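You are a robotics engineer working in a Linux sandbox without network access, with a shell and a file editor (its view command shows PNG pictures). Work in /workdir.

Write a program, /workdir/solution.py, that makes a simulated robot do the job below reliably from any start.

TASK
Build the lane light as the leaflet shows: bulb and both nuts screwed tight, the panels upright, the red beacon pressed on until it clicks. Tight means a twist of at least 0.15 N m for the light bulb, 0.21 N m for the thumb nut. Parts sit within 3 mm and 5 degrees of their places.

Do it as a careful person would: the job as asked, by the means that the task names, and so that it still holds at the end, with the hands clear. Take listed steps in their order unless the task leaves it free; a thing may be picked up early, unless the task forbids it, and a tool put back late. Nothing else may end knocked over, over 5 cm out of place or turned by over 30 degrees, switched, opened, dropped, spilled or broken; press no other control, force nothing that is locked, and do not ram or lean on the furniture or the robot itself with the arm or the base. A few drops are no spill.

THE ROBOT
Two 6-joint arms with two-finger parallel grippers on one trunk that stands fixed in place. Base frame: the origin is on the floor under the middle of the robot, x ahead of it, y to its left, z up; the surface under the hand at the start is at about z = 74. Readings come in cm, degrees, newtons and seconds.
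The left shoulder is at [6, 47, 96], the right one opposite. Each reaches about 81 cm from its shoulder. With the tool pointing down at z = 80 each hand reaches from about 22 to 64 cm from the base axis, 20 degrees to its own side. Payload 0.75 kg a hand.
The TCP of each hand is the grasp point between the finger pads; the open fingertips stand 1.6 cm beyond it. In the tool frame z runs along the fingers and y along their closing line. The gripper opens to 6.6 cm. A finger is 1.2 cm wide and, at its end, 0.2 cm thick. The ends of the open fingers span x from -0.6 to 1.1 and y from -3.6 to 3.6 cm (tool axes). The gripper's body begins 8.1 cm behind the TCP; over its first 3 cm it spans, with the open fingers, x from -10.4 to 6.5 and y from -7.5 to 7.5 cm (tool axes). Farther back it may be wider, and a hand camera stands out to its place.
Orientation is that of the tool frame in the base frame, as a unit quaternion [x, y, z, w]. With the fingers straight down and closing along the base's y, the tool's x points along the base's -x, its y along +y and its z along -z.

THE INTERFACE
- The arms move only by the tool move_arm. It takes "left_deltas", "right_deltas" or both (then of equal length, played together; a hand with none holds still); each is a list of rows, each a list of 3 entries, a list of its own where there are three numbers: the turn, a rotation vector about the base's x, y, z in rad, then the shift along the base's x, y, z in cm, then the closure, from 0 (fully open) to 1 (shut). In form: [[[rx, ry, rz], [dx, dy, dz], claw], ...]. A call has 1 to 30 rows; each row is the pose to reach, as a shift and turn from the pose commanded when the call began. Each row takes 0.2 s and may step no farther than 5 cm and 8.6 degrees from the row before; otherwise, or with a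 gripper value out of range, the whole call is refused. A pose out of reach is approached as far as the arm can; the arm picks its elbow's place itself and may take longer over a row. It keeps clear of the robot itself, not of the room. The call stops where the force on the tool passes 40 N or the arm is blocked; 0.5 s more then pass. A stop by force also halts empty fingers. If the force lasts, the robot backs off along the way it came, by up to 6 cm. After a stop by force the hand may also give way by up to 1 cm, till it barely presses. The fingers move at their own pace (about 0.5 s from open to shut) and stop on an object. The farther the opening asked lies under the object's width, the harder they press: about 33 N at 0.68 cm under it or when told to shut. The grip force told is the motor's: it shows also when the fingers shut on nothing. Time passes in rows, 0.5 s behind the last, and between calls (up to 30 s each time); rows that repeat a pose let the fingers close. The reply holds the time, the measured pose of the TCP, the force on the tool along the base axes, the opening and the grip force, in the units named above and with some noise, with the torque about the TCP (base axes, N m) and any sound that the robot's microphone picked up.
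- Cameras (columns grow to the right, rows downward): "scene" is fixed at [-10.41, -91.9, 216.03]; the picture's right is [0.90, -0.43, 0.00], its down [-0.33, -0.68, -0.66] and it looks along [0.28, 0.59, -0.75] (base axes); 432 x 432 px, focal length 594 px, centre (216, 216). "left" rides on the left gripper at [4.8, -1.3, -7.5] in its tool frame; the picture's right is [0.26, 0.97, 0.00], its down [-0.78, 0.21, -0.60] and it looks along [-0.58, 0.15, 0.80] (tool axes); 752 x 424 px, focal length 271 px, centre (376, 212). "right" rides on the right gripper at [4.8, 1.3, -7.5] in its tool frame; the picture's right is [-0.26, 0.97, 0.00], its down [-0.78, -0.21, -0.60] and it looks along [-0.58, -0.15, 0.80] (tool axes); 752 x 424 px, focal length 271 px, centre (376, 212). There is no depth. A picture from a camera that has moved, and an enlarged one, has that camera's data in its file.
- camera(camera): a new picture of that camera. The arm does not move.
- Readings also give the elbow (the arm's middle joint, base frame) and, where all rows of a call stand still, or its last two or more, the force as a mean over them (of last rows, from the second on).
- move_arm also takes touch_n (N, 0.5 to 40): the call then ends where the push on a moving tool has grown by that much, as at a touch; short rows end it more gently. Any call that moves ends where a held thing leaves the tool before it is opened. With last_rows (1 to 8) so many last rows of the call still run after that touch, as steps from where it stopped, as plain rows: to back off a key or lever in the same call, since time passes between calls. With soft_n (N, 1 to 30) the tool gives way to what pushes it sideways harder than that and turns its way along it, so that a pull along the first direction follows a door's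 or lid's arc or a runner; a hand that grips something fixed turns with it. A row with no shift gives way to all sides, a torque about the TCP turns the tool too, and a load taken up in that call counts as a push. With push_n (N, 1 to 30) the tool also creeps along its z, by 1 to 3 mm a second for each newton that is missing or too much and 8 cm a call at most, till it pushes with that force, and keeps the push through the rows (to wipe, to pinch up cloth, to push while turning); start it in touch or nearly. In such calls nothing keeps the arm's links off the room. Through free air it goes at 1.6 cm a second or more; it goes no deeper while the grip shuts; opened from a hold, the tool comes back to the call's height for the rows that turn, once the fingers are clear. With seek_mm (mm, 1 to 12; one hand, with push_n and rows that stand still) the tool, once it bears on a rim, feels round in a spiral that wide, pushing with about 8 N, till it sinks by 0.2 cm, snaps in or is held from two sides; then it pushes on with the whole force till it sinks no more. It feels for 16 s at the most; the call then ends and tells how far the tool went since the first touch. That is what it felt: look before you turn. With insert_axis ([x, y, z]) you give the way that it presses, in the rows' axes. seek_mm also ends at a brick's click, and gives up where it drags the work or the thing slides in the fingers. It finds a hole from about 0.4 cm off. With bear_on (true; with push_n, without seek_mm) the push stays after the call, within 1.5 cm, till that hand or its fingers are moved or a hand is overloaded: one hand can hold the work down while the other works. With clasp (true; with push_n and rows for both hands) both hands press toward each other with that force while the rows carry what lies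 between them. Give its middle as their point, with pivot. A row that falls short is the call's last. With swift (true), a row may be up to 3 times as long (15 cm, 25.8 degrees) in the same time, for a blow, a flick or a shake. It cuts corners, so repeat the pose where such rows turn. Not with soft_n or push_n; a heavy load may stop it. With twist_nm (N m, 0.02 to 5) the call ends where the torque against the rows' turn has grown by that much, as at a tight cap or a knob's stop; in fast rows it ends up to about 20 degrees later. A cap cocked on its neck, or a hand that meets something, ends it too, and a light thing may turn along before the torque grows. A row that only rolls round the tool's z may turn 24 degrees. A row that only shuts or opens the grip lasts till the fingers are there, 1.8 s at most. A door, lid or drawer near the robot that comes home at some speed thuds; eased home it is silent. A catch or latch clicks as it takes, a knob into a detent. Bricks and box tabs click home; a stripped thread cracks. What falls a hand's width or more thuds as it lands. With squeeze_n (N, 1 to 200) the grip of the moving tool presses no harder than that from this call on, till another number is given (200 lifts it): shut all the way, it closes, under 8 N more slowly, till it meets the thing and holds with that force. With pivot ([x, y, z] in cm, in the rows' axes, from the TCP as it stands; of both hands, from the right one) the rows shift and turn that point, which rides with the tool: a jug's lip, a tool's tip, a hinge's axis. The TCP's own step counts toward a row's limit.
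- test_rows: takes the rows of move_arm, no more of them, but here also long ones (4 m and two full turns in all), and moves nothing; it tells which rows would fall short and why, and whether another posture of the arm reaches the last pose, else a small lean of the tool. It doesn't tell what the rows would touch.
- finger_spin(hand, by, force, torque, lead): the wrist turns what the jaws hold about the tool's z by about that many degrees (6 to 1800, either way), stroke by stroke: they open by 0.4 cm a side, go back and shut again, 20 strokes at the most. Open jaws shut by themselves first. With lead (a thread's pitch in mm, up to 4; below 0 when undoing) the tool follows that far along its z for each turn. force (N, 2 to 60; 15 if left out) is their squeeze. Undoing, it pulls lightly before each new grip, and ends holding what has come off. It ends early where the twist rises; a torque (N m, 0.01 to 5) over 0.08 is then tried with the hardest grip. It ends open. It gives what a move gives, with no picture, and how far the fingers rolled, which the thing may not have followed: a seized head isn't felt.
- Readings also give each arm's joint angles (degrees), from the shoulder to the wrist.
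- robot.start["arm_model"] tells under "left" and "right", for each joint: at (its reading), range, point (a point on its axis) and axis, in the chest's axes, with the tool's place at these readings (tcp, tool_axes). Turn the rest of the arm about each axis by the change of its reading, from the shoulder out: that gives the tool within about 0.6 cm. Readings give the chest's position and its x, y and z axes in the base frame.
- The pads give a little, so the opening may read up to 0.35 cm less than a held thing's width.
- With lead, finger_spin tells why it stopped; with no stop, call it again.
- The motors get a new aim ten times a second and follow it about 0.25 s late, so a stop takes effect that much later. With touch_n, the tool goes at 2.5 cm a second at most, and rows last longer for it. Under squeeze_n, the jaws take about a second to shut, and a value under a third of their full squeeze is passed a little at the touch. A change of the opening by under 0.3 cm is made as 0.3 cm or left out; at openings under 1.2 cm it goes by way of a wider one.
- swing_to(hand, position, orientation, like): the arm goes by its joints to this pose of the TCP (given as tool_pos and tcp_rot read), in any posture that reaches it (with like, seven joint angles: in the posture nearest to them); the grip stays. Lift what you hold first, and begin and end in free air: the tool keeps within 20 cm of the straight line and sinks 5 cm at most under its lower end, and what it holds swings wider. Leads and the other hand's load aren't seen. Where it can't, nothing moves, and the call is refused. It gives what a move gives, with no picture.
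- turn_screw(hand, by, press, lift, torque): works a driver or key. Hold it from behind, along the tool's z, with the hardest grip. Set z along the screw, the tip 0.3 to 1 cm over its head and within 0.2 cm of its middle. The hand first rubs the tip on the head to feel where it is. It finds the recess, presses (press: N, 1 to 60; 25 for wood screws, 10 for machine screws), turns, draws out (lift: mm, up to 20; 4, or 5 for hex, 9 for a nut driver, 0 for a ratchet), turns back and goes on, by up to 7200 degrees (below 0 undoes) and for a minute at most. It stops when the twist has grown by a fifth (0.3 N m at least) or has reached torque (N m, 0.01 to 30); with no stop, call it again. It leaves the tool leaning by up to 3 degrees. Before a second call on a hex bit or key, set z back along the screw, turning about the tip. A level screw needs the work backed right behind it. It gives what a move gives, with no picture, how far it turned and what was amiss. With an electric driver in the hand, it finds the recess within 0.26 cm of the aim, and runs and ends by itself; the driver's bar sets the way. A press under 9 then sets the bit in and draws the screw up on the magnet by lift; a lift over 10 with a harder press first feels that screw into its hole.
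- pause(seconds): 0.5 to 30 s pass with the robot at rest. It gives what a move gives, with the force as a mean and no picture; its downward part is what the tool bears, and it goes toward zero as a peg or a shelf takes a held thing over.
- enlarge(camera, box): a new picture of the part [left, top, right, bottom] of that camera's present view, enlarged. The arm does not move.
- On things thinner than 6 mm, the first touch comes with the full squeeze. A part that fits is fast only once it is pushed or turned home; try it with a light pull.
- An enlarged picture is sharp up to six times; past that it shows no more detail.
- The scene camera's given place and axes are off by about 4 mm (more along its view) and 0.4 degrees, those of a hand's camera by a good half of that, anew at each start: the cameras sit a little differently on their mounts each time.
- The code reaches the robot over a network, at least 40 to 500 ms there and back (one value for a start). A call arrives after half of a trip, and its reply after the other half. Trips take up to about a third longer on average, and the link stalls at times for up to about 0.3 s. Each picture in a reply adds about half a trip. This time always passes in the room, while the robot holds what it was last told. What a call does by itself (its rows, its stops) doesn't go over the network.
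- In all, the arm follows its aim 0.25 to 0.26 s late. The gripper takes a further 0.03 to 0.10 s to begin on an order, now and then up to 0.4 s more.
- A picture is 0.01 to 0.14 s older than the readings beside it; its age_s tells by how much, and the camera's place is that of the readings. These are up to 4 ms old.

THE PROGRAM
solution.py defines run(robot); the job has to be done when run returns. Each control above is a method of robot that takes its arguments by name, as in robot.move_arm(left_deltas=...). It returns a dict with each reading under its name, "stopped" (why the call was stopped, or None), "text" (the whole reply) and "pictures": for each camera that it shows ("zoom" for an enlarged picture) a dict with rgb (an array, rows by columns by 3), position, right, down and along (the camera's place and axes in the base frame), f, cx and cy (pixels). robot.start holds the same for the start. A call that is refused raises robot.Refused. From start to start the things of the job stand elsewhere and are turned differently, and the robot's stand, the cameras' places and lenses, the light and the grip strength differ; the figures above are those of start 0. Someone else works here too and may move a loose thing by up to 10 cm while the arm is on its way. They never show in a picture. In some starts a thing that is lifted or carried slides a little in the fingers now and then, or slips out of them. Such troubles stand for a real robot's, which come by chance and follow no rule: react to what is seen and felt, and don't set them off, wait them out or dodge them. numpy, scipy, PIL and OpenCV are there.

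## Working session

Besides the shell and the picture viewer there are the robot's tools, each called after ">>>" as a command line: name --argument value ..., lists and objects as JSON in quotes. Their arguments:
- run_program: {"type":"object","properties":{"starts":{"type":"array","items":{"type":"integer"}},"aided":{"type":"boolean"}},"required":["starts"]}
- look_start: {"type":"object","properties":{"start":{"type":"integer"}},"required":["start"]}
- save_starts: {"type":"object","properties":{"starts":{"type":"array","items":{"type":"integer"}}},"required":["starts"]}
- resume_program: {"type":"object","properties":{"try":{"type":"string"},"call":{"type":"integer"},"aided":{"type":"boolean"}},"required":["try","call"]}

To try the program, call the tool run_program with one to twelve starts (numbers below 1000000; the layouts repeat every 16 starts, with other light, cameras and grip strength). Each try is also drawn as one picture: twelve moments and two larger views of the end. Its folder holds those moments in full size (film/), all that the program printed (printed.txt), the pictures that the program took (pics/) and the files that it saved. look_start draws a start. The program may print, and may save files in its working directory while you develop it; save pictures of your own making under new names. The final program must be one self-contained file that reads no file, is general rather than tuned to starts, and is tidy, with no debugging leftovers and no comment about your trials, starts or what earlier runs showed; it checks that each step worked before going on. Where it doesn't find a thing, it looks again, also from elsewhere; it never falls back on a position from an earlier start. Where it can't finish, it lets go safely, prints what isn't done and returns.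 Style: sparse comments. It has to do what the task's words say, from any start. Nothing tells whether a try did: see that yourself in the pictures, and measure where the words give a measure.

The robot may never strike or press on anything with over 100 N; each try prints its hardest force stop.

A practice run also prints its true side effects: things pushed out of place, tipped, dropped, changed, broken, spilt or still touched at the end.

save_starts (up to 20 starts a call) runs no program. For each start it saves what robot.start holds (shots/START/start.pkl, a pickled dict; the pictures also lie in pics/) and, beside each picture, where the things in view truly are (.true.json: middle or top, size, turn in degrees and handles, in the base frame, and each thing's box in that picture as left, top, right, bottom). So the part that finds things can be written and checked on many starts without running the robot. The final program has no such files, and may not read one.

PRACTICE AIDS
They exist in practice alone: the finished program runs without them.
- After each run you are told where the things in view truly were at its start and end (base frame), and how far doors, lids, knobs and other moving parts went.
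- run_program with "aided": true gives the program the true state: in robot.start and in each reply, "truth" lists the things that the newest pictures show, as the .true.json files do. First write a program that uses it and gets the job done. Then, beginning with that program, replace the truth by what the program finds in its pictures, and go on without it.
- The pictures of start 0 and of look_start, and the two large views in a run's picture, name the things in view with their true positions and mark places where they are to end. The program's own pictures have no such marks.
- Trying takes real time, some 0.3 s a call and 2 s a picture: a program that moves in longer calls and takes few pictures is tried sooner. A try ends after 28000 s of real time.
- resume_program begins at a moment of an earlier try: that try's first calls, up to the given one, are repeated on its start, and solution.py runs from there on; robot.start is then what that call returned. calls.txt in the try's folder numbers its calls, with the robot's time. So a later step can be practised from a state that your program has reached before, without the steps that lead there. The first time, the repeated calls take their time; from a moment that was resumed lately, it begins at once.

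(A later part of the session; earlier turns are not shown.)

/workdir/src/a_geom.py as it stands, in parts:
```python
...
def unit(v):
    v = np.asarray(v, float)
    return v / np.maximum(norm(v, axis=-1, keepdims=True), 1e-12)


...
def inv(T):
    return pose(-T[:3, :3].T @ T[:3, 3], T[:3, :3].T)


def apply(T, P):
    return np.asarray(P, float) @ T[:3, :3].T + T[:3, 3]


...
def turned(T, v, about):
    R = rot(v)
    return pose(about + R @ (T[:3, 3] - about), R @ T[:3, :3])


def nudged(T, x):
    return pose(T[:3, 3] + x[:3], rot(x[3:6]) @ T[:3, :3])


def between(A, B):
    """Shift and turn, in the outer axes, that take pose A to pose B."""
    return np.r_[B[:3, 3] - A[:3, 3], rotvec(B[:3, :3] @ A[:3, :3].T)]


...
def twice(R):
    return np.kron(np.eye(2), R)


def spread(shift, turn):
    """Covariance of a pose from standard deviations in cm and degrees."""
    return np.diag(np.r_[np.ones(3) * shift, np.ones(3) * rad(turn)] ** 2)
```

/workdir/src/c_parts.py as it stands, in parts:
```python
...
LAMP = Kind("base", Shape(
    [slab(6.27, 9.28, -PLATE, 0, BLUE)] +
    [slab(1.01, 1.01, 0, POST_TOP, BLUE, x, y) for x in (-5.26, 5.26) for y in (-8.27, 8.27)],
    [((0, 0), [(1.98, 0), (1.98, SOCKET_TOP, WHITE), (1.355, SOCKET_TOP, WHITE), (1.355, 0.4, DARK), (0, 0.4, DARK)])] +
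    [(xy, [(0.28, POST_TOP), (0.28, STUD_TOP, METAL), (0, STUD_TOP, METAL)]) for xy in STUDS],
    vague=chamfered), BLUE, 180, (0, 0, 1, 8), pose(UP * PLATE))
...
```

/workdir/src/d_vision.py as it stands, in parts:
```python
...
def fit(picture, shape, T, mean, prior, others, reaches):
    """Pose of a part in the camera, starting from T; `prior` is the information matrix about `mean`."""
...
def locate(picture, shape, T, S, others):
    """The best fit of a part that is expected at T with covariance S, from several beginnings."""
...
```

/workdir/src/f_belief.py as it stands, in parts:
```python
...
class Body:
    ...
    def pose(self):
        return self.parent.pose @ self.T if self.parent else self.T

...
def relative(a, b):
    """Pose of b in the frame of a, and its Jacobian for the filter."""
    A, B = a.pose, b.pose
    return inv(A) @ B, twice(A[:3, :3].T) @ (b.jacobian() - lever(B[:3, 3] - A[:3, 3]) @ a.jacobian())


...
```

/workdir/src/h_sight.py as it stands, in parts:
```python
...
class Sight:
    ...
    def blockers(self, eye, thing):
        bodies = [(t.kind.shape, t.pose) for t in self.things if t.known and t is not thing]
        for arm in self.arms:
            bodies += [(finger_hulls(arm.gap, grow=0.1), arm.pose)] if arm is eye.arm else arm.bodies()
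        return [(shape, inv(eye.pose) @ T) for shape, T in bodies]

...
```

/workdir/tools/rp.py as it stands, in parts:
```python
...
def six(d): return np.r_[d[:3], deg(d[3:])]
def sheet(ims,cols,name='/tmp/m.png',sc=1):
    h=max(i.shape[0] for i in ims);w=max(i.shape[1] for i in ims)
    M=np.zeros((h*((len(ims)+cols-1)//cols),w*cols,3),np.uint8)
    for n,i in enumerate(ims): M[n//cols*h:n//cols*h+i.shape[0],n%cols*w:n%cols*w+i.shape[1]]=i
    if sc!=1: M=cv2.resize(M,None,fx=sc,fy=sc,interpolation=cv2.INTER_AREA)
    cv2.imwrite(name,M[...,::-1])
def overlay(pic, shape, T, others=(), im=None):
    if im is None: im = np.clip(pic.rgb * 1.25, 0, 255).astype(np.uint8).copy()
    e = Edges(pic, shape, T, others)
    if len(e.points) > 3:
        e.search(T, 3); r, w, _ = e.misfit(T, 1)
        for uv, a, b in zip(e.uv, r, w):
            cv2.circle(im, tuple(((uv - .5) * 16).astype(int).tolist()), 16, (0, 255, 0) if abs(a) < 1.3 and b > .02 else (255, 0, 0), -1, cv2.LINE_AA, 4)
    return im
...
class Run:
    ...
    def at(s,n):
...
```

```bash
cd /workdir && cat src/g_arm.py src/h_sight.py
```

```text
from f_belief import *


# ---------------------------------------------------------------- arms

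FRICTION = np.array([0.10, 0.60, 0.43, 0.14, 0.17, 0.14])
SAG = np.array([0.0, 0.165, 0.10, 0.0, 0.0, 0.0])
OFFSETS = np.array([0.6, 0.6, 1.1, 1.7, 1.1, 1.8])
FLEX = np.array([0.0, 0.1, 0.3, 0.3, 0.3, 0.0])
PLAY = np.array([0.12, 0.08, 0.10, 0.20, 0.15, 0.20])
SUBSETS = np.array(list(itertools.product((0.0, 1.0), repeat=6)))


class Trouble(Exception):
    """A step that did not work and may be tried again."""


class Arm:
    """One arm. Its true pose is its reading plus joint offsets, flex and play, which the filter learns."""

    def __init__(self, robot, belief, name):
        start = robot.start
        self.robot, self.belief, self.name = robot, belief, name
        self.side = 1 if name == "left" else -1
        self.chain = Chain(start["arm_model"][name], np.array(start["chest position"]))
        self.errors, self.slack, self.claw, self.held = np.zeros(18), np.zeros(6), 0.0, None
        self.slot = belief.enrol(self, np.diag(np.r_[OFFSETS, FLEX, PLAY] ** 2))
        self.q = None
        self.note(start)
        self.eye = Eye(belief, name, start["pictures"][name], self)

    def absorb(self, step):
        self.errors = self.errors + step
        self.pose = self.chain.forward(self.q + self.bend(self.q))

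    def bend(self, q):
        return self.errors[:6] + self.errors[6:12] * self.chain.weight(q) + self.errors[12:]

    def jacobian(self):
        J, joints = np.zeros((6, len(self.belief.P))), self.chain.jacobian(self.q, self.pose[:3, 3])
        J[:, self.slot] = np.hstack([joints, joints * self.chain.weight(self.q), joints])
        return J

    def note(self, reply):
        self.gap, self.force = reply[self.name + "_finger_gap"], np.array(reply[self.name + "_ft_force"])
        self.torque = np.array(reply[self.name + "_wrist_torque"])
        self.sense(pose(reply[self.name + "_tool_pos"], Rotation.from_quat(reply[self.name + "_tcp_rot"]).as_matrix()))

    def sense(self, read):
        q = self.chain.solve(read)[0]
        if self.q is not None:
            moved = np.abs(q - self.q)
            self.forget(np.exp(-moved / 25 - moved.max() / 60))
            self.slack = self.slack - (q - self.q) + SAG * (self.chain.weight(q) - self.chain.weight(self.q))
        self.read, self.q = read, q
        self.absorb(0)

    def forget(self, kept):
        """Lets the play of the joints take new values."""
        play, P = np.arange(self.slot.stop - 6, self.slot.stop), self.belief.P
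        P[play] *= kept[:, None]
        P[:, play] *= kept
        P[play, play] += (1 - kept ** 2) * PLAY ** 2
        self.errors[12:] *= kept

    def aim(self, T):
        """Joint readings that bring the true tool to T."""
        q = self.chain.solve(T)[0]
        return q - self.bend(q - self.errors[:6])

    def bodies(self, q=None, gap=None):
        links = self.chain.links(self.q + self.bend(self.q) if q is None else q)
        return links + [(finger_boxes(self.gap if gap is None else gap), links[0][1])]

    def send(self, commands, **options):
        """One call: the rows are given as changes of the commanded joint angles."""
        base = self.q + self.slack
        start = self.chain.forward(base)
        rows = [between(start, self.chain.forward(base + c)) for c in commands]
        rows = [[d[3:].tolist(), d[:3].tolist(), float(self.claw)] for d in rows]
        reply = self.robot.move_arm(**{self.name + "_deltas": rows}, **options)
        self.slack = self.slack + commands[-1]
        self.note(reply)
        if reply["stopped"]:
            self.slack = np.zeros(6)
        return reply

    def follow(self, path, step=3.0, touching=False, ease=1.0, **options):
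        """Goes through joint readings, leading each joint by its friction. Returns the last reply."""
        rows, q, slack = [], self.q, self.slack
        for goal in path:
            lead = np.where(np.abs(goal - q) > 0.02, np.sign(goal - q) * FRICTION, np.clip(slack, -FRICTION, FRICTION))
            lead = np.where(lead * slack < 0, slack + ease * (lead - slack), lead)
            move = between(self.chain.forward(q), self.chain.forward(goal))
            n = int(max(norm(move[:3]) / step, deg(norm(move[3:])) / 5.5, np.abs(goal - q).max() / 5)) + 1
            rows += [(q + (goal - q) * k / n, slack + (lead - slack) * min(1, k / 2 + (n < 2))) for k in range(1, n + 1)]
            q, slack = goal, lead
        for i in range(0, len(rows), 30):
            before, base = self.q, self.q + self.slack - SAG * self.chain.weight(self.q)
            reply = self.send([q + lead - SAG * self.chain.weight(q) - base for q, lead in rows[i:i + 30]], **options)
            if reply["stopped"]:
                break
            lead = rows[i:i + 30][-1][1]
            if not touching:
                sliding = (np.abs(self.q - before) > 0.1) & (lead * self.slack > 0) | (np.abs(self.q - before) > 3)
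                self.slack = np.where(sliding, np.sign(lead) * FRICTION, np.clip(self.slack, -FRICTION, FRICTION))
        return reply

    def straight(self, goal, step=1.5, **options):
        start, shift = self.pose, between(self.pose, goal)
        n = int(max(norm(shift[:3]) / step, deg(norm(shift[3:])) / 5)) + 1
        return self.follow([self.aim(nudged(start, shift * k / n)) for k in range(1, n + 1)], **options)

    def settle(self, goal, point, tolerance, tries=6):
        """Brings a point of the tool and the tool's turn within tolerance, reversing as few joints as it can."""
        for _ in range(tries):
            now = self.pose @ pose(point)
            error = between(now, goal @ pose(point)) / tolerance
            if np.abs(error).max() < 1:
                return True
            J = self.chain.jacobian(self.q, now[:3, 3]) / tolerance[:, None]
            Js = J * SUBSETS[:, None]
            moves = np.linalg.solve(Js.transpose(0, 2, 1) @ Js + 0.02 * np.eye(6), (error @ Js)[..., None])[..., 0]
            scatter = SUBSETS * (0.02 + 0.2 * np.abs(np.sign(moves) * FRICTION - self.slack))
            cost = ((moves @ J.T - error) ** 2).sum(1) + ((scatter * norm(J, axis=0)) ** 2).sum(1)
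            cost[0] = np.inf
            if self.follow([self.q + moves[cost.argmin()]], ease=0.85)["stopped"]:
                raise Trouble("the hand met something")
        return False

    def grip(self, gap):
        """Opens or shuts the fingers to this gap; 0 grips as hard as they can."""
        self.claw = float(np.clip(1 - gap / JAWS, 0, 1))
        return self.send([np.zeros(6)] * 3)
from g_arm import *


# ---------------------------------------------------------------- sight

BENCH = np.array([[15.0, -58.0], [82.0, 62.0]])


class Sight:
    """The cameras, and what is known of the arms and the things."""

    def __init__(self, robot):
        self.robot, self.belief = robot, Belief()
        self.arms = [Arm(robot, self.belief, name) for name in ("left", "right")]
        self.scene = Eye(self.belief, "scene", robot.start["pictures"]["scene"])
        kinds = [LAMP, RACK, HOLDER, ROOF, BEACON, BULB, NUT, NUT, *PANELS]
        self.things = [Thing(self.belief, kind) for kind in kinds]
        self.lamp, self.rack, self.holder, self.roof, self.beacon, self.bulb = self.things[:6]
        self.nuts, self.panels = self.things[6:8], self.things[8:]
        self.parked, self.bench = set(), BENCH

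    def shoot(self, eye, points=None, pad=1.5):
        """A picture, enlarged round the given points; None if they are out of view."""
        box, size = None, eye.plain.size
        if points is not None:
            P = apply(inv(eye.pose), points)
            uv, pad = eye.plain.pixel(P), pad * eye.plain.f / max(P[:, 2].min(), 3)
            lo, hi = np.maximum(uv.min(0) - pad, 0), np.minimum(uv.max(0) + pad, size)
            if (hi - lo < 2.2 * pad).any() and not eye.plain.within(uv).any():
                return None
            part = max(((hi - lo) / size).max(), 1 / 6)
            corner = np.clip((lo + hi - part * size) / 2, 0, size * (1 - part))
            box = np.r_[corner, corner + part * size].tolist() if part < 0.8 else None
        if box:
            picture = Picture(self.robot.enlarge(camera=eye.name, box=box)["pictures"]["zoom"], eye.gains)
        else:
            picture = Picture(self.robot.camera(camera=eye.name)["pictures"][eye.name], eye.gains)
        if eye.arm:
            eye.arm.sense(picture.told @ inv(eye.mount))
        return picture

    def blockers(self, eye, thing):
        bodies = [(t.kind.shape, t.pose) for t in self.things if t.known and t is not thing]
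        for arm in self.arms:
            bodies += [(finger_hulls(arm.gap, grow=0.1), arm.pose)] if arm is eye.arm else arm.bodies()
        return [(shape, inv(eye.pose) @ T) for shape, T in bodies]

    def match(self, eye, picture, body, shape, others):
        """Fits a body's edges within what the filter allows, without changing the filter."""
        T, J = relative(eye, body)
        middle = apply(T, shape.middle)
        far = norm(middle)
        S = J @ self.belief.P @ J.T + spread(0.012 + 0.0002 * far, 0.08)
        S[:3, :3] += np.outer(middle, middle) * (0.002 + 0.3 * far / (picture.f * shape.radius)) ** 2
        found = locate(picture, shape, T, S, others)
        found.evidence = J, S, between(T, found.T), found.info
        return found

    def measure(self, eye, picture, thing):
        if picture is None:
            return Fit(None)
        found = self.match(eye, picture, thing, thing.kind.shape, self.blockers(eye, thing))
        if found.good:
            self.belief.update(*found.evidence)
        return found

    def look(self, eye, things, points=None, pad=1.5):
        """Measures these things, in this order, in a new picture."""
        picture = self.shoot(eye, points, pad)
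        return [self.measure(eye, picture, thing) for thing in things]

    def outline(self, thing):
        return apply(thing.pose, thing.kind.shape.corners)

    def calibrate(self, arm):
        """Finds how the hand's camera sits, from the fingertips."""
        for gap in (0.6, 3.0):
            arm.grip(gap)
            picture = self.shoot(arm.eye, apply(arm.pose, [(0, -2, 1.6), (0, 2, 1.6), (0, 0, -1)]), 1.0)
            found = self.match(arm.eye, picture, arm, finger_hulls(arm.gap, DARK), ())
            if found.good:
                self.belief.update(*found.evidence)

    def spots(self, eye, picture, thing, kind, near):
        """Places on the table, the likeliest first, where a patch of the kind's paint and size stands out."""
        hidden = np.zeros(picture.size[::-1], np.uint8)
        for shape, T in self.blockers(eye, thing):
            for middle, half in zip(shape.middles, shape.halves) if not shape.hulls else ():
                P = apply(T, middle + half * np.array(list(itertools.product((-1, 1), repeat=3))))
                if P[:, 2].min() > 3:
                    cv2.fillConvexPoly(hidden, cv2.convexHull(picture.pixel(P).astype(np.int32)), 1)
        axes = [np.arange(lo, hi, np.clip(kind.size / 3, 0.6, 1.5)) for lo, hi in BENCH.T]
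        places = np.stack(np.meshgrid(*axes, apply(kind.resting(0, 0, 0), kind.anchor)[2]), -1).reshape(-1, 3)
        P = apply(inv(eye.pose), places)
        keep = picture.within(picture.pixel(P)) & (P[:, 2] > 5)
        places, P, angle = places[keep], P[keep], np.arange(12)[:, None] * np.pi / 6
        if not len(P):
            return []
        e1 = unit(np.cross(P, [0, 1, 0]))
        ring = kind.size * (np.cos(angle) * e1[:, None] + np.sin(angle) * np.cross(unit(P), e1)[:, None])
        uvs = [picture.pixel(P[:, None] + k * ring) for k in (np.resize([0.7, 0.45], 12)[:, None], 1.4)]
        inner, outer = (picture.colour(uv) for uv in uvs)
        cells = [np.clip(uv.astype(int), 0, picture.size - 1) for uv in uvs]
        seen = picture.within(uvs[0]) & (hidden[cells[0][..., 1], cells[0][..., 0]] == 0)
        inside = painted(inner, kind.paint)
        if kind.paint == WHITE:
            seen &= painted(outer, WHITE) | ~inside
            votes = np.where(inside, np.clip(np.log((inner.sum(-1) + 9) / (outer.sum(-1) + 9)) / 0.2, -1, 1), -1)
        else:
            votes = 1.0 * inside - 0.6 * painted(outer, kind.paint) * (hidden[cells[1][..., 1], cells[1][..., 0]] == 0)
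        score, found = (votes * seen).sum(1) / np.maximum(seen.sum(1), 8), []
        if near is not None:
            score *= np.where(norm(places - near, axis=1) < 15, 1, 0.6)
        while score.max() > (0.1 if kind is FULL_RACK else 0.22) and len(found) < 4:
            found.append(places[score.argmax()])
            score[norm(places - found[-1], axis=1) < 1.5 + 1.2 * kind.size] = 0
        return found

    def find(self, eye, picture, thing, near=None):
        """Searches a picture for a thing that rests on the table."""
        kind, thing.known = FULL_RACK if thing is self.rack else thing.kind, False
        shape, best = kind.shape, None
        yaws = np.arange(0, 360 if kind is BULB else kind.period or 1, 10 if shape.radius > 8 else 15)
        for place in self.spots(eye, picture, thing, kind, near):
            doubt = 1.0 + 0.6 * kind.size
            close = self.shoot(eye, place[None], norm(shape.corners - kind.anchor, axis=1).max() + doubt / 2)
            camera, others, tries = eye.pose, self.blockers(eye, thing), []
            far = norm(place - camera[:3, 3])
            small = close.shrunk(close.f / far * shape.radius / 36)
            for yaw in yaws:
                T = kind.resting(0, 0, yaw)
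                T = shifted(T, place - apply(T, kind.anchor))
                for score, offset in slide(small, shape, inv(camera) @ T, others, doubt * small.f / far, 1):
                    ray = camera[:3, :3] @ small.ray(small.pixel(apply(inv(camera), place)) + offset)
                    tries.append((score, shifted(T, camera[:3, 3] + ray * (place[2] - camera[2, 3]) / ray[2] - place)))
            for _, T in sorted(tries, key=lambda t: -t[0])[:4]:
                thing.put(None, T, on_table(0.8, 7))
                found = self.match(eye, close, thing, shape, others)
                whole = len(Edges(close, shape, found.T).points)
                merit = found.share * min(1, found.shown / (0.6 * whole + 1)) ** 0.5
                if found.good and merit > (best[0] if best else 0.62) and coated(close, kind, found.T, others) > 0.7:
                    best = merit, camera @ found.T, close
                if best and best[0] > 0.88:
                    break
            if best and best[0] > 0.72:
                break
        if best:
            heading = yaw_of(best[1] @ inv(kind.rest)) if kind is not BULB else deg(np.arctan2(*best[1][1::-1, 2]))
            thing.lay(kind.resting(*best[1][:2, 3], heading), 2.0, 7)
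            if thing is self.lamp:
                thing.loosen(spread([0, 0, 0.3], 0))
            self.belief.update(*self.match(eye, best[2], thing, shape, self.blockers(eye, thing)).evidence)
        return bool(best)
```

```bash
cd /workdir && cat src/i_plan.py src/j_job.py; cat tools/dev.py tools/rp.py tools/v.py tools/mk.sh tools/build.py; cat /tmp/x1.py
```

```text
from h_sight import *


# ---------------------------------------------------------------- planning

ROOM = Shape([slab(70, 150, 0, TABLE, NOTHING, x=84)] + [slab(90, 20, 0, 200, NOTHING, x=50, y=y) for y in (-86, 86)])
LEAFLET = Shape([((0, -28, 0), (15, 28, 29), NOTHING)])


@functools.lru_cache(None)
def grasps(kind):
    """Tool poses in the part's frame, and what each costs."""
    half = kind.shape.halves[0, 0]
    offsets = np.array([0, -0.3, 0.3, -0.6, 0.6]) * half if kind in PANELS else [0.0]
    turns = range(0, 180, 15) if kind is ROOF else [0]
    steepest = 78 if kind is BULB else 66
    options = list(itertools.product(offsets, turns, range(-steepest, steepest + 1, 6)))
    poses = [grasp(kind, tilt, turn, offset) for offset, turn, tilt in options]
    return np.array(poses), np.array([(tilt / 30) ** 2 + 0.15 * abs(offset) for offset, _, tilt in options])


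def grasp(kind, tilt, turn=0, offset=0):
    pad = [TIP[0] * min(1, 0.3 + abs(tilt) / 15), 0, TIP[2] - kind.depth]
    return pose((offset, 0, kind.grip), rot_z(turn) @ rot_y(-tilt) @ DOWN) @ inv(pose(pad))


def opening(kind):
    return min(JAWS, kind.width + 2.2)


def facing(arm, place, point, pitch):
    """The tool pose that puts the hand's camera at a place, seeing a point `pitch` degrees off the fingers' line."""
    d = np.array(point) - place
    R = rot_z(deg(np.arctan2(d[1], d[0]))) @ rot_y(pitch - deg(np.arctan2(norm(d[:2]), -d[2]))) @ DOWN
    return pose(place - R @ arm.eye.mount[:3, 3], R)


class Site:
    """A pose at which one arm is to take or leave a part, with the grasps that it can use there."""

    def __init__(self, planner, arm, thing, T, lift, ignore=()):
        kind = thing.kind
        self.arm, self.kind, self.lift = arm, kind, lift
        self.grasps, self.prices = grasps(kind)
        self.poses = np.array([T @ pose(R=rot_z(a)) for a in range(0, 360, kind.period or 15)])
        self.obstacles = planner.obstacles(arm, (thing, *ignore), False)
        tools, self.costs, self.checked = self.poses @ self.grasps[:, None], 0, {}
        for height in (0, lift):
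            q, room = arm.chain.solve(tools + pose(UP * height) - pose())
            self.costs += np.where(room > 4, 4 / np.maximum(room, 1) + 0.2 * (q[..., [3, 5]] ** 2).sum(-1) / 1e4, np.inf)
        self.bounds = self.costs.min(1)

    def best(self, g):
        """Cost and part pose of the best way to use grasp g."""
        if g not in self.checked:
            best = np.inf, None
            for s in np.argsort(self.costs[g]):
                if self.costs[g, s] < best[0]:
                    cost = self.costs[g, s] + crowding(self.arm, self.poses[s] @ self.grasps[g], opening(self.kind), self.obstacles)
                    best = (cost, self.poses[s]) if cost < best[0] else best
            self.checked[g] = best
        return self.checked[g]


def crowding(arm, tool, gap, obstacles):
    """A cost that grows as the arm comes near things."""
    *links, fingers = arm.bodies(arm.chain.solve(tool)[0], gap)
    body = clearance(solids(links), obstacles)
    if body < 0.6:
        return np.inf
    tips = clearance(solids([fingers]), obstacles, 1.0)
    return np.inf if tips < 0.02 else 1.5 / body + 0.3 / (tips + 0.2)


class Carry:
    """One arm taking a part from one site to another."""

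    def __init__(self, a, b):
        self.arm, self.cost = a.arm, np.inf
        bounds = a.prices + a.bounds + b.bounds
        for g in np.argsort(bounds):
            if bounds[g] + 1.2 >= self.cost:
                break
            if np.isfinite(b.best(g)[0]) and a.prices[g] + a.best(g)[0] + b.best(g)[0] < self.cost:
                self.cost, self.grasp = a.prices[g] + a.best(g)[0] + b.best(g)[0], a.grasps[g]
                self.start, self.end = a.best(g)[1], b.best(g)[1]


class Planner(Sight):
    def other(self, arm):
        return self.arms[arm is self.arms[0]]

    def obstacles(self, arm, ignore=(), with_arm=True):
        bodies = [(ROOM, pose())] + [(t.kind.shape, t.pose) for t in self.things if t.known and t not in ignore]
        if self.lamp.known:
            bodies.append((LEAFLET, pose(np.r_[self.lamp.pose[:2, 3] + (17, 0), TABLE], rot_y(20))))
        return solids(bodies + (self.other(arm).bodies() if with_arm else []))

    def route(self, arm, goal):
        """Joint readings on a free way to the goal."""
        obstacles, start = self.obstacles(arm, [arm.held]), arm.q
        bend = arm.bend((start + goal) / 2)

        def room(q):
            bodies = arm.bodies(q + bend)
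            if arm.held:
                bodies.append((arm.held.kind.shape, bodies[0][1] @ arm.held.T))
            return clearance(solids(bodies), obstacles), bodies[0][1][:3, 3]

        def free(path):
            for a, b in zip(path, path[1:]):
                n = int((np.abs(b - a) * [1, 1, 1, 0.4, 0.4, 0.3]).max() / 2) + 2
                for share in np.random.default_rng(0).permutation(np.linspace(0, 1, n)):
                    gap, place = room(a + (b - a) * share)
                    if gap < min(3.0, *(g - 0.3 + 0.15 * norm(place - p) for g, p in ends)) or place[0] < 14:
                        return False
            return True

        def above(q, height):
            lifted, spare = arm.chain.solve(raised(arm.chain.forward(q), height))
            return lifted if spare > 0 else q + height * np.array([0, -1, 0, 0, 0.5, 0])

        ends = [room(start), room(goal)]
        for a, b in sorted(itertools.product((0, 5, 10, 16, 24), repeat=2), key=sum):
            path = [start, above(start, a), above(goal, b), goal]
            if free(path):
                return path[1:]
        rng = np.random.default_rng(1)
        for _ in range(300):
            a, b = (above(q, rng.uniform(0, 20)) for q in (start, goal))
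            via = above((start + goal) / 2, 15) + rng.normal(0, [15, 12, 15, 15, 15, 15])
            if arm.chain.solve(arm.chain.forward(via))[1] > 0 and free([start, a, via, b, goal]):
                return [a, via, b, goal]
        raise Trouble("no free way for the arm")

    def lookout(self, arm, point, places, pitch):
        """Of these camera places, the reachable one at which the arm hides least from the scene camera."""
        camera, obstacles, options = self.scene.pose, self.obstacles(arm, [arm.held], False), []
        table = np.array([(x, y, TABLE + 3) for x in range(25, 70, 4) for y in range(-42, 50, 4)], float)
        weights = 1 + 8 * (norm(table - point, axis=1) < 16)
        for place in places:
            tool = facing(arm, np.array(place, float), point, pitch)
            q, room = arm.chain.solve(tool)
            if room > 8 and clearance(solids(arm.bodies(q, JAWS)), obstacles) > 3.5:
                hidden = cast([(s, inv(camera) @ T) for s, T in arm.bodies(q)], unit(apply(inv(camera), table)))[2] >= 0
                options.append((weights @ hidden + 0.5 * abs(norm(place - np.array(point)) - 45), tool))
        return min(options, key=lambda option: option[0])[1] if options else None

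    def free_spots(self, thing):
        """Resting poses on parts of the table that are known to be there and empty."""
        kind, (lo, hi) = thing.kind, self.bench
        others = solids([(t.kind.shape, t.pose) for t in self.things if t.known and t is not thing])
        for x, y in itertools.product(np.arange(lo[0] + 1, hi[0], 3.0), np.arange(lo[1], hi[1], 3.0)):
            for yaw in range(0, 360 if kind is BULB else kind.period or 1, 30):
                T = kind.resting(x, y, yaw)
                if apply(T, kind.shape.corners)[:, 0].min() > lo[0] - 1 and clearance(solids([(kind.shape, T)]), others) > 3:
                    yield T

    def plan(self, thing, seat, lift, stages=()):
        """The cheapest chain of carries that takes a part to its seat, if need be by way of a stage or the table."""
        def sites(T, height):
            return [Site(self, arm, thing, T, height) for arm in self.arms]

        def cheapest(a, b):
            return min(map(Carry, a, b), key=lambda carry: carry.cost)

        first, last = sites(thing.pose, 4), sites(seat, lift)
        targets = [(last, [])] + [(stage, [cheapest(stage, last)]) for stage in (sites(T, 4) for T in stages)]
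        price = lambda chain: sum(carry.cost + 1.5 for carry in chain)
        best = min(([cheapest(first, target)] + rest for target, rest in targets), key=price)
        if price(best) > 8.5 + 3 * len(stages) and thing.kind not in PANELS:
            shoulders = [min(self.arms, key=lambda arm: norm(arm.chain.shoulder - T[:3, 3])).chain.shoulder
                         for T in (thing.pose, seat)]
            spots = sorted(self.free_spots(thing), key=lambda T: sum(max(norm(T[:2, 3] - s[:2]), 45) ** 4 for s in shoulders))
            for tried, spot in enumerate(spots[:150]):
                middle = sites(spot, 4)
                onward = min(([cheapest(middle, target)] + rest for target, rest in targets), key=price)
                if price(onward) + 3 < price(best):
                    best = min(best, [cheapest(first, middle)] + onward, key=price)
                if tried > 24 and np.isfinite(price(best)):
                    break
        return best if np.isfinite(price(best)) else None
from i_plan import *


# ---------------------------------------------------------------- getting about and finding things

class Scout(Planner):
    def travel(self, arm, tool):
        stopped = arm.follow(self.route(arm, arm.aim(tool)))["stopped"]
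        if stopped:
            raise Trouble(f"the {arm.name} arm was stopped: {stopped}")

    def park(self, arm):
        """Takes a hand to its own side, from where its camera watches the lamp."""
        if arm not in self.parked:
            point = raised(self.lamp.pose, 10)[:3, 3] if self.lamp.known else np.array([46.0, 6.0, 80.0])
            places = [(x, arm.side * y, z) for x in (18, 26, 34, 42) for y in (40, 46, 52) for z in (104, 111, 118)]
            arm.claw = 0.0
            self.travel(arm, self.lookout(arm, point, places, 26))
            self.parked.add(arm)

    def engage(self, arm):
        self.park(self.other(arm))
        self.parked.discard(arm)

    def scan(self, eye, missing, near):
        picture = self.shoot(eye)
        if eye.arm and self.lamp.known:
            self.measure(eye, picture, self.lamp)
        for thing in list(missing):
            if (self.lamp.known or thing is self.lamp) and self.find(eye, picture, thing, near):
                missing.remove(thing)
                for part, y in zip(self.panels, SLOTS) if thing is self.rack else ():
                    part.put(thing, pose((0, y, 0.5), rot_x(3)), spread([0.5, 0.08, 0.05], [2.5, 0.3, 0.8]))
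                    part.known = True
        return not missing

    def search(self, things, near=None):
        """Finds things on the table: from the scene camera, then with the hands' cameras from place after place."""
        missing = list(things)
        for thing in missing:
            thing.known = False
        if self.scan(self.scene, missing, near):
            return
        points = [(x, y) for y in (-24, 30, 0) for x in (35, 58)]
        if near is not None:
            points = [near[:2]] + sorted(points, key=lambda p: norm(p - near[:2]))
        for x, y in points:
            arm, point = self.arms[int(y < 0)], np.array([x, y, TABLE])
            places = [(min(x, 50) - back, y + arm.side * out, z) for back in (3, 10) for out in (0, 10, 20) for z in (108, 115)]
            tool = self.lookout(arm, point, places, 14)
            if tool is not None:
                self.engage(arm)
                self.travel(arm, tool)
                if self.scan(arm.eye, missing, near) or self.scan(self.scene, missing, near):
                    return
        raise Trouble("did not find the " + ", ".join(thing.kind.name for thing in missing))

    def survey(self):
        for arm in self.arms:
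            self.calibrate(arm)
            self.park(arm)
        self.search(self.things[:8])
        places = np.array([thing.pose[:2, 3] for thing in self.things[:8]])
        self.bench = places.min(0) - 1, places.max(0)
        self.parked.clear()
        for arm in self.arms:
            self.park(arm)
            self.look(arm.eye, [self.lamp, self.roof, self.holder])
            self.look(arm.eye, [self.lamp], self.outline(self.lamp))


class Job(Scout):
    pass
# ---- development only: tracing, overlays, checkpoints
import pickle, time, os, sys
np.set_printoptions(precision=2, suppress=True, linewidth=200)
class Tap:
    def __init__(s, robot):
        s._r = robot; s.start = robot.start; s.Refused = robot.Refused; s.n = 0; s.log = []; s.time = 0; s.truth = {}
    def __getattr__(s, name):
        if name.startswith('_'): raise AttributeError(name)
        def call(**k):
            r = getattr(s._r, name)(**k); s.n += 1; s.time = r.get('time', s.time)
            s.log.append((s.n, name, k, {a: b for a, b in r.items() if a != 'pictures'}))
            t = r.get('text', '')
            extra = [l for l in t.split('\n') if l and not l.startswith(('left', 'right', 'time', 'chest'))]
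            if name not in ('camera', 'enlarge') and (r.get('stopped') or extra): LOG('   !!', name, r.get('stopped'), extra)
            return r
        return call
TAP = None; LINES = []
def LOG(*a):
    LINES.append(f'[{TAP.n if TAP else 0}] ' + ' '.join(f'{x:.2f}' if isinstance(x, float) else str(x) for x in a))
def SAY(*a):
    LOG(*a); print(LINES[-1])
def six(d): return np.r_[d[:3], deg(d[3:])]
def overlay(pic, shape, T, others, im=None):
    if im is None: im = np.clip(pic.rgb * 1.25, 0, 255).astype(np.uint8).copy()
    e = Edges(pic, shape, T, others)
    if len(e.points) > 3:
        e.search(T, 3); r, w, _ = e.misfit(T, 1)
        for uv, a, b in zip(e.uv, r, w):
            cv2.circle(im, tuple(((uv - .5) * 16).astype(int).tolist()), 16, (0, 255, 0) if abs(a) < 1.3 and b > .02 else (255, 0, 0), -1, cv2.LINE_AA, 4)
    return im
_shoot, _match, _measure, _find = Sight.shoot, Sight.match, Sight.measure, Sight.find
def shoot(self, eye, *a, **k):
    p = _shoot(self, eye, *a, **k)
    if p is not None: p.n = TAP.n; p.im = None; p.name = eye.name
    return p
def state(self):
    return dict(P=self.belief.P.astype(np.float32), arms=[(a.q, a.errors, a.gap, a.eye.T, a.eye.gains) for a in self.arms], scene=(self.scene.T, self.scene.gains),
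                things=[(t.known, t.fitted, None if t.parent is None else self.belief.members.index(t.parent), t.T) for t in self.things])
STATES = {}
def measure(self, eye, picture, thing):
    if picture is None: return _measure(self, eye, picture, thing)
    STATES.setdefault(picture.n, state(self))
    before = relative(eye, thing)[0]; t = time.process_time()
    f = _measure(self, eye, picture, thing)
    LOG('    see', eye.name, thing.kind.name, 'ok' if f.good else 'NO', f'{f.count}/{f.shown}', six(twice(eye.pose[:3, :3]) @ between(before, f.T)), f'{time.process_time() - t:.1f}s')
    picture.im = overlay(picture, thing.kind.shape, f.T, self.blockers(eye, thing), picture.im)
    cv2.imwrite(f'v{picture.n:04d}_{eye.name}.jpg', picture.im[..., ::-1], [1, 85])
    return f
def find(self, eye, picture, thing, *a, **k):
    STATES.setdefault(picture.n, state(self)); t = time.process_time(); n = TAP.n
    ok = _find(self, eye, picture, thing, *a, **k)
    LOG('  find', eye.name, thing.kind.name, ok, f'{TAP.n - n} pics {time.process_time() - t:.1f}s', thing.pose[:3, 3] if ok else '', yaw_of(thing.pose) if ok else '')
    return ok
Sight.shoot, Sight.measure, Sight.find = shoot, measure, find
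def traced(body):
    def run(robot):
        global TAP
        TAP = Tap(robot); t = time.time()
        try: body(TAP)
        finally:
            LOG('end: sim', TAP.time, 'real', time.time() - t, 'cpu', time.process_time())
            open('log.txt', 'w').write('\n'.join(LINES) + '\n')
            pickle.dump((TAP.log, STATES, {k: v for k, v in robot.start.items()}), open('log.pkl', 'wb'))
    return run
import sys,pickle,json,glob,os,time
sys.path.insert(0,'/workdir/src')
exec('from '+sorted(os.path.basename(f)[:-3] for f in glob.glob('/workdir/src/?_*.py'))[-1]+' import *')
np.set_printoptions(precision=2,suppress=True,linewidth=200)
def six(d): return np.r_[d[:3], deg(d[3:])]
def sheet(ims,cols,name='/tmp/m.png',sc=1):
    h=max(i.shape[0] for i in ims);w=max(i.shape[1] for i in ims)
    M=np.zeros((h*((len(ims)+cols-1)//cols),w*cols,3),np.uint8)
    for n,i in enumerate(ims): M[n//cols*h:n//cols*h+i.shape[0],n%cols*w:n%cols*w+i.shape[1]]=i
    if sc!=1: M=cv2.resize(M,None,fx=sc,fy=sc,interpolation=cv2.INTER_AREA)
    cv2.imwrite(name,M[...,::-1])
def overlay(pic, shape, T, others=(), im=None):
    if im is None: im = np.clip(pic.rgb * 1.25, 0, 255).astype(np.uint8).copy()
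    e = Edges(pic, shape, T, others)
    if len(e.points) > 3:
        e.search(T, 3); r, w, _ = e.misfit(T, 1)
        for uv, a, b in zip(e.uv, r, w):
            cv2.circle(im, tuple(((uv - .5) * 16).astype(int).tolist()), 16, (0, 255, 0) if abs(a) < 1.3 and b > .02 else (255, 0, 0), -1, cv2.LINE_AA, 4)
    return im
def wire(pic,bodies,im,col=(255,255,0)):
    for shape,T in bodies:
        for m,h in zip(shape.middles,shape.halves):
            C=np.array(list(itertools.product((-1,1),repeat=3)));P=apply(T,m+h*C)
            if P[:,2].min()<2: continue
            uv=pic.pixel(P)
            for i in range(8):
                for k in range(i):
                    if (C[i]!=C[k]).sum()==1: cv2.line(im,tuple(uv[i].astype(int).tolist()),tuple(uv[k].astype(int).tolist()),col,1,cv2.LINE_AA)
    return im
class Run:
    def __init__(s,name):
        s.d=glob.glob('/workdir/runs/'+name.replace('/','*_start'))[-1]
        s.log,s.states,s.start=pickle.load(open(s.d+'/log.pkl','rb'))
        fs=sorted((f for f in glob.glob(s.d+'/pics/*.png') if not os.path.basename(f).startswith('000_')),key=lambda f:int(os.path.basename(f).split('_')[0]))
        ns=[l[0] for l in s.log if l[1] in('camera','enlarge')]
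        assert len(fs)>=len(ns),(len(fs),len(ns))
        s.files=dict(zip(ns,fs[len(fs)-len(ns):]));s.calls={l[0]:l for l in s.log}
    def data(s,n):
        f=s.files[n];p={k:np.array(v) for k,v in json.load(open(f[:-3]+'json')).items()};p['rgb']=cv2.imread(f)[...,::-1].copy();return p
    def at(s,n):
        j=Job(s);st=s.states[max(k for k in s.states if k<=n)]
        N=len(st['P']);j.belief.P=st['P'].astype(float)
        for a,(q,e,gap,T,g) in zip(j.arms,st['arms']): a.q,a.errors,a.gap,a.eye.T,a.eye.gains=q,e,gap,T,g;a.absorb(0)
        j.scene.T,j.scene.gains=st['scene']
        for t,(k,f,p,T) in zip(j.things,st['things']): t.known,t.fitted,t.parent,t.T=k,f,None if p is None else j.belief.members[p],T
        eye={'scene':j.scene,'left':j.arms[0].eye,'right':j.arms[1].eye}[s.calls[n][2]['camera']]
        return j,eye,Picture(s.data(n),eye.gains)
#!/usr/bin/env python3
# usage: v.py run n a-b nr ... (overlay if present, else raw picture); env S=scale
import sys;sys.path.insert(0,'/workdir/tools')
from rp import *
R=Run(sys.argv[1]);d=R.d;ims=[];ns=[]
for a in sys.argv[2:]:
    if '-' in a: x,y=map(int,a.split('-'));ns+=[str(i) for i in range(x,y+1)]
    else: ns.append(a)
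for n in ns:
    raw=n.endswith('r');n=int(n.rstrip('r'))
    if n not in R.files: continue
    f=([] if raw else glob.glob(f'{d}/v{n:04d}_*.jpg')) or [R.files[n]]
    im=cv2.imread(f[0]);cv2.putText(im,f"{n} {R.calls[n][2]['camera']}",(4,18),0,.7,(255,0,255),2);ims.append(im)
W=int(os.environ.get('W',1940));sc=float(os.environ.get('S',1));rows=[[]]
for im in ims:
    im=cv2.resize(im,None,fx=sc,fy=sc,interpolation=cv2.INTER_AREA if sc<1 else cv2.INTER_CUBIC)
    if sum(i.shape[1] for i in rows[-1])+im.shape[1]>W: rows.append([])
    rows[-1].append(im)
h=max(i.shape[0] for r in rows for i in r);M=np.zeros((h*len(rows),max(sum(i.shape[1] for i in r) for r in rows),3),np.uint8)
for k,r in enumerate(rows):
    x=0
    for i in r: M[k*h:k*h+i.shape[0],x:x+i.shape[1]]=i;x+=i.shape[1]
cv2.imwrite('/tmp/m.png',M)
#!/bin/bash
cd /workdir; python3 tools/build.py src/[a-j]_*.py tools/dev.py $1 && python3 -m py_compile solution.py
import re,sys,glob
out=[]
for f in sys.argv[1:]:
    s=open(f).read()
    s=re.sub(r'^from [a-z]_\w+ import \*\n+','',s,flags=re.M)
    out.append(s.strip('\n')+'\n')
open('/workdir/solution.py','w').write('\n\n'.join(out))
@traced
def run(robot):
    j=Job(robot)
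    try: j.survey()
    except Trouble as e: SAY(e)
    for a in j.arms:
        LOG(a.name,'mount',six(between(a.eye.mount,a.eye.T)))
        j.park(a)
        j.look(a.eye,[t for t in (j.lamp,j.roof,j.holder) if t.known])
        j.look(a.eye,[j.lamp],j.outline(j.lamp))
        LOG(a.errors)
    j.look(j.scene,[j.lamp],j.outline(j.lamp))
    if j.rack.known:
        for e in (j.scene,j.arms[0].eye): j.look(e,j.panels,j.outline(j.rack),8)
    pickle.dump([(t.kind.name,t.known,t.pose) for t in j.things],open('found.pkl','wb'))
    SAY('lamp',j.lamp.pose[:3,3],yaw_of(j.lamp.pose))
```

View /workdir/start0/pics/000_scene.png

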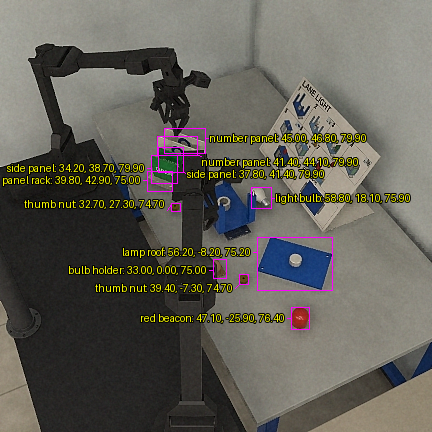

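```bash
cd /workdir && cat runs/008_start0/log.txt | cut -c1-150 | head -70; cat shots/0/pics/000_scene.true.json | head -c 1800
```

```text
[15]   find scene base True 1 pics 0.9s [46.27 21.09 75.  ] -179.78
[16]   find scene panel rack True 1 pics 1.0s [38.98 43.73 74.  ] -52.86
[17]   find scene bulb holder True 1 pics 0.6s [32.51  1.   74.  ] 90.00
[18]   find scene roof True 1 pics 0.6s [55.58 -7.3  74.  ] 44.05
[19]   find scene beacon True 1 pics 0.2s [ 46.57 -24.89  74.  ] -0.00
[22]   find scene bulb True 3 pics 2.0s [57.73 20.5  76.25] 101.62
[23]   find scene thumb nut True 1 pics 0.2s [38.74 -6.48 74.  ] -0.00
[24]   find scene thumb nut True 1 pics 0.2s [31.94 27.94 74.  ] -0.00
[24] left mount [-0.27  0.05  0.26  0.02 -0.05 -0.03]
[27]     see left base ok 99/130 [-1.59 -0.19 -0.97  0.39  0.84 -2.6 ] 0.2s
[27]     see left roof NO 0/70 [ 0.  0.  0. -0.  0.  0.] 0.0s
[27]     see left bulb holder NO 0/0 [0. 0. 0. 0. 0. 0.] 0.0s
[28]     see left base ok 168/236 [ 0.01 -0.16 -0.17  0.4  -0.   -0.16] 0.0s
[28] [-0.76 -0.17 -0.35  0.91 -0.5   1.85  0.   -0.03 -0.09 -0.01  0.    0.   -0.03 -0.   -0.    0.01 -0.01  0.02]
[28] right mount [-0.33  0.05  0.18 -0.02 -0.05 -0.03]
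[31]     see right base ok 87/99 [-1.92  2.56  4.36  1.93 -2.01  3.29] 0.2s
[31]     see right roof ok 74/96 [-0.31 -0.83 -0.55 -0.02  0.41 -0.17] 0.0s
[31]     see right bulb holder NO 8/33 [ 0.07  0.   -0.11  0.01 -0.12  0.08] 0.0s
[32]     see right base ok 304/319 [-0.18 -0.47  0.4   0.24  0.3   0.7 ] 0.0s
[32] [ 0.07 -0.26  0.6  -2.59 -2.39  2.54  0.   -0.01  0.17  0.05 -0.02  0.    0.   -0.    0.   -0.04 -0.04  0.03]
[33]     see scene base NO 127/266 [ 0.02  0.09 -0.1  -0.05 -0.05 -0.13] 0.0s
[34]     see scene side panel ok 31/32 [ 0.04 -0.06  0.1  -0.79  0.92 -0.15] 0.1s
[34]     see scene side panel ok 46/47 [ 0.05  0.1  -0.07 -0.84  0.95  0.05] 0.1s
[34]     see scene number panel ok 20/20 [ 0.07  0.1  -0.12 -0.52  0.72 -0.26] 0.1s
[34]     see scene number panel ok 62/67 [ 0.23  0.29 -0.46  0.6  -0.68 -0.31] 0.1s
[34] lamp [46.35 19.77 75.85] -179.37
[34] end: sim 39.80 real 43.54 cpu 7.69
{"time_s": 0.0, "things": [{"name": "side panel", "centre": [34.2, 38.7, 79.9], "size": [9.3, 0.4, 10.9], "yaw": -53.0, "tilt": 3, "foot_top_z": [74.5, 85.4], "box": [151, 155, 177, 183]}, {"name": "number panel", "centre": [41.4, 44.1, 79.9], "size": [15.3, 0.4, 10.9], "yaw": -53.0, "tilt": 3, "foot_top_z": [74.5, 85.4], "box": [157, 136, 197, 155]}, {"name": "side panel", "centre": [37.8, 41.4, 79.9], "size": [9.3, 0.4, 10.9], "yaw": -53.0, "tilt": 3, "foot_top_z": [74.5, 85.4], "box": [158, 147, 183, 172]}, {"name": "number panel", "centre": [45.0, 46.8, 79.9], "size": [15.3, 0.4, 10.9], "yaw": -53.0, "tilt": 3, "foot_top_z": [74.5, 85.4], "box": [164, 128, 205, 153]}, {"name": "lamp roof", "centre": [56.2, -8.2, 75.2], "size": [19.4, 13.4, 2.4], "yaw": 134.0, "tilt": 0, "foot_top_z": [74.0, 76.4], "box": [257, 237, 332, 290]}, {"name": "light bulb", "centre": [58.8, 18.1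, 75.9], "size": [4.5, 4.5, 7.8], "yaw": -13.0, "tilt": 79, "foot_top_z": [72.3, 79.5], "box": [251, 187, 271, 208]}, {"name": "thumb nut", "centre": [39.4, -7.3, 74.7], "size": [2.8, 2.7, 1.5], "yaw": 132.0, "tilt": 0, "foot_top_z": [74.0, 75.5], "box": [239, 274, 248, 284]}, {"name": "thumb nut", "centre": [32.7, 27.3, 74.7], "size": [2.8, 2.7, 1.5], "yaw": 72.0, "tilt": 0, "foot_top_z": [74.0, 75.5], "box": [171, 203, 180, 211]}, {"name": "red beacon", "centre": [47.1, -25.9, 76.4], "size": [4.8, 4.8, 4.9], "yaw": 114.0, "tilt": 0, "foot_top_z": [74.0, 78.9], "box": [291, 307, 309, 329]}, {"name": "bulb holder", "centre": [33.0, 0.0, 75.0], "size": [6.0, 6.0, 2.0], "yaw": -90.0, "tilt": 0, "foot_top_z": [74.0, 76.0], "box": [213, 259, 226, 278]}, {"name": "panel rack", "centre": [39.8, 42.9, 75.0], "size": [12.0, 17.5, 2.0], "yaw": -53.0, "tilt": 0, "foot_top_z": [74.0, 76.0], "box": [147, 171, 17
```

```bash
cd /workdir && cat > /tmp/t1.py <<'E'
import sys;sys.path.insert(0,'/workdir/tools')
from rp import *
R=Run('008/0')
j,eye,pic=R.at(27)
T,J=relative(eye,j.lamp);S=J@j.belief.P@J.T+spread(.02,.08)
others=j.blockers(eye,j.lamp)
print(np.sqrt(np.diag(S))*[1,1,1,57,57,57])
prior=np.linalg.inv(S);rng=np.random.default_rng(0)
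best=locate(pic,LAMP.shape,T,S,others);print(best.count,best.shown,best.surprise,best.merit,six(between(T,best.T)))
L=np.linalg.cholesky(S)
res=[]
for k in range(30):
    x=L@rng.normal(size=6)
    st=nudged(T,x)
    # keep the middle on the same ray as best
    a,b=apply(st,LAMP.shape.middle),apply(best.T,LAMP.shape.middle)
    st=turned(st,np.cross(unit(a),unit(b)),np.zeros(3))
    t=time.time();f=fit(pic,LAMP.shape,st,T,prior/4,others,(12,8,5,2.5));f=fit(pic,LAMP.shape,f.T,T,prior,others,(4,2.5))
    res.append((f.merit,f.count,f.shown,f.surprise,six(between(T,f.T)),time.time()-t,f))
res.sort(key=lambda r:-r[0])
for r in res[:12]:print(*r[:-1])
sheet([overlay(pic,LAMP.shape,best.T,others),overlay(pic,LAMP.shape,res[0][-1].T,others)],2)
E
python3 /tmp/t1.py
```

```text
[1.89 1.81 1.15 1.65 1.81 2.22]
98 130 3.077385190707054 32.07678444278788 [-1.48 -1.09  0.3   0.83 -2.55  0.57]
33.0635530882143 99 130 3.121489705952328 [-1.48 -1.1   0.32  0.83 -2.56  0.6 ] 0.053064584732055664
33.063196101636194 99 130 3.1226796612126924 [-1.48 -1.1   0.32  0.83 -2.56  0.6 ] 0.05116415023803711
33.06283507847635 99 130 3.123883071745513 [-1.48 -1.1   0.32  0.83 -2.56  0.6 ] 0.05000472068786621
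33.06254434366273 99 130 3.1248521877909043 [-1.48 -1.1   0.32  0.83 -2.55  0.59] 0.05042433738708496
33.061564150034954 99 130 3.128119499883492 [-1.48 -1.1   0.32  0.83 -2.56  0.6 ] 0.0498502254486084
33.06143942770484 99 130 3.128535240983856 [-1.48 -1.1   0.32  0.83 -2.56  0.6 ] 0.051752567291259766
33.06141839865511 99 130 3.1286053378163032 [-1.48 -1.1   0.32  0.83 -2.56  0.59] 0.05157136917114258
33.06090549769012 99 130 3.130315007699592 [-1.48 -1.1   0.32  0.83 -2.56  0.59] 0.046186208724975586
33.06082751875446 99 130 3.1305749374851364 [-1.48 -1.1   0.32  0.83 -2.56  0.59] 0.04623150825500488
33.06071097404829 99 130 3.1309634198390195 [-1.48 -1.1   0.32  0.83 -2.56  0.6 ] 0.05248117446899414
33.06048352169482 99 130 3.1317215943506063 [-1.48 -1.1   0.32  0.83 -2.56  0.59] 0.04962587356567383
33.06003704501731 99 130 3.133209849942308 [-1.48 -1.1   0.32  0.83 -2.56  0.6 ] 0.05107307434082031
```

View /tmp/m.png

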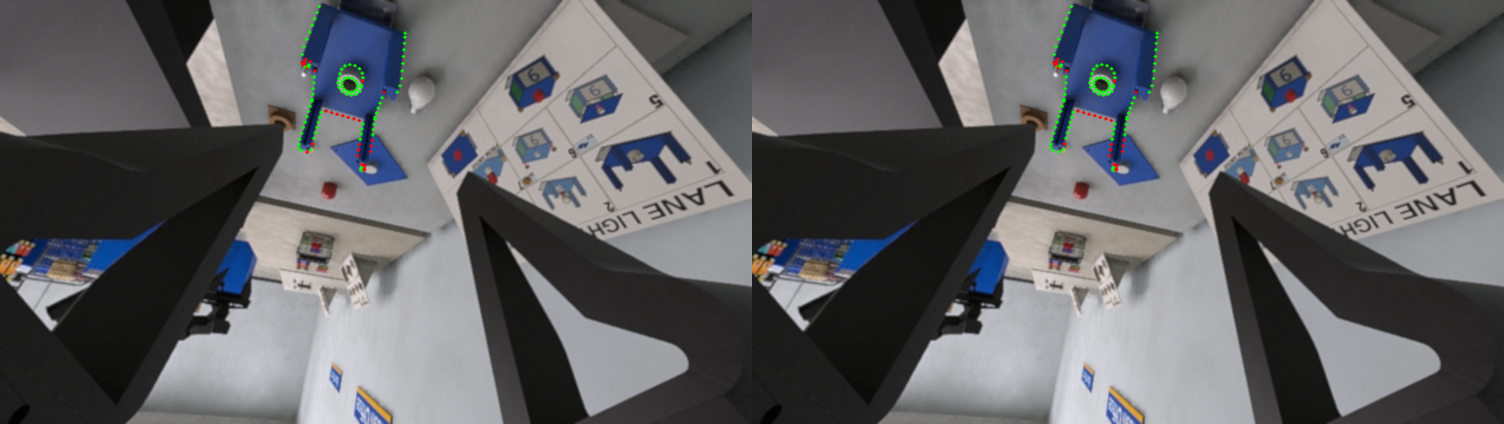

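```bash
cd /workdir && cat >> /tmp/t1.py <<'E'
print('--')
f=fit(pic,LAMP.shape,best.T,T,prior/100,others,(14,10,6,4,2.5))
d=between(T,f.T);print(f.count,f.shown,six(d),d@prior@d)
g=fit(pic,LAMP.shape,f.T,T,prior,others,(4,2.5));print(g.count,g.shown,g.surprise,six(between(T,g.T)))
print('base axes',six(twice(eye.pose[:3,:3])@d))
print(j.lamp.pose[:3,3], j.arms[0].q, j.arms[0].errors)
sheet([overlay(pic,LAMP.shape,best.T,others)[:220,250:480],overlay(pic,LAMP.shape,f.T,others)[:220,250:480]],2,sc=3)
E
python3 /tmp/t1.py | sed -n '/--/,$p'
```

```text
--
107 128 [-1.42 -1.1   0.1   3.87 -1.99  1.53] 33.95130789116017
98 130 3.106424777878225 [-1.48 -1.1   0.31  0.83 -2.55  0.61]
base axes [-1.58  0.08 -0.85  3.56  0.49 -2.89]
[46.03 21.29 75.  ] [ -7.9   13.    64.75  25.31 104.5  -92.  ] [ 0.  0. -0. -0. -0.  0.  0. -0.  0. -0. -0.  0.  0.  0. -0. -0. -0.  0.]
```

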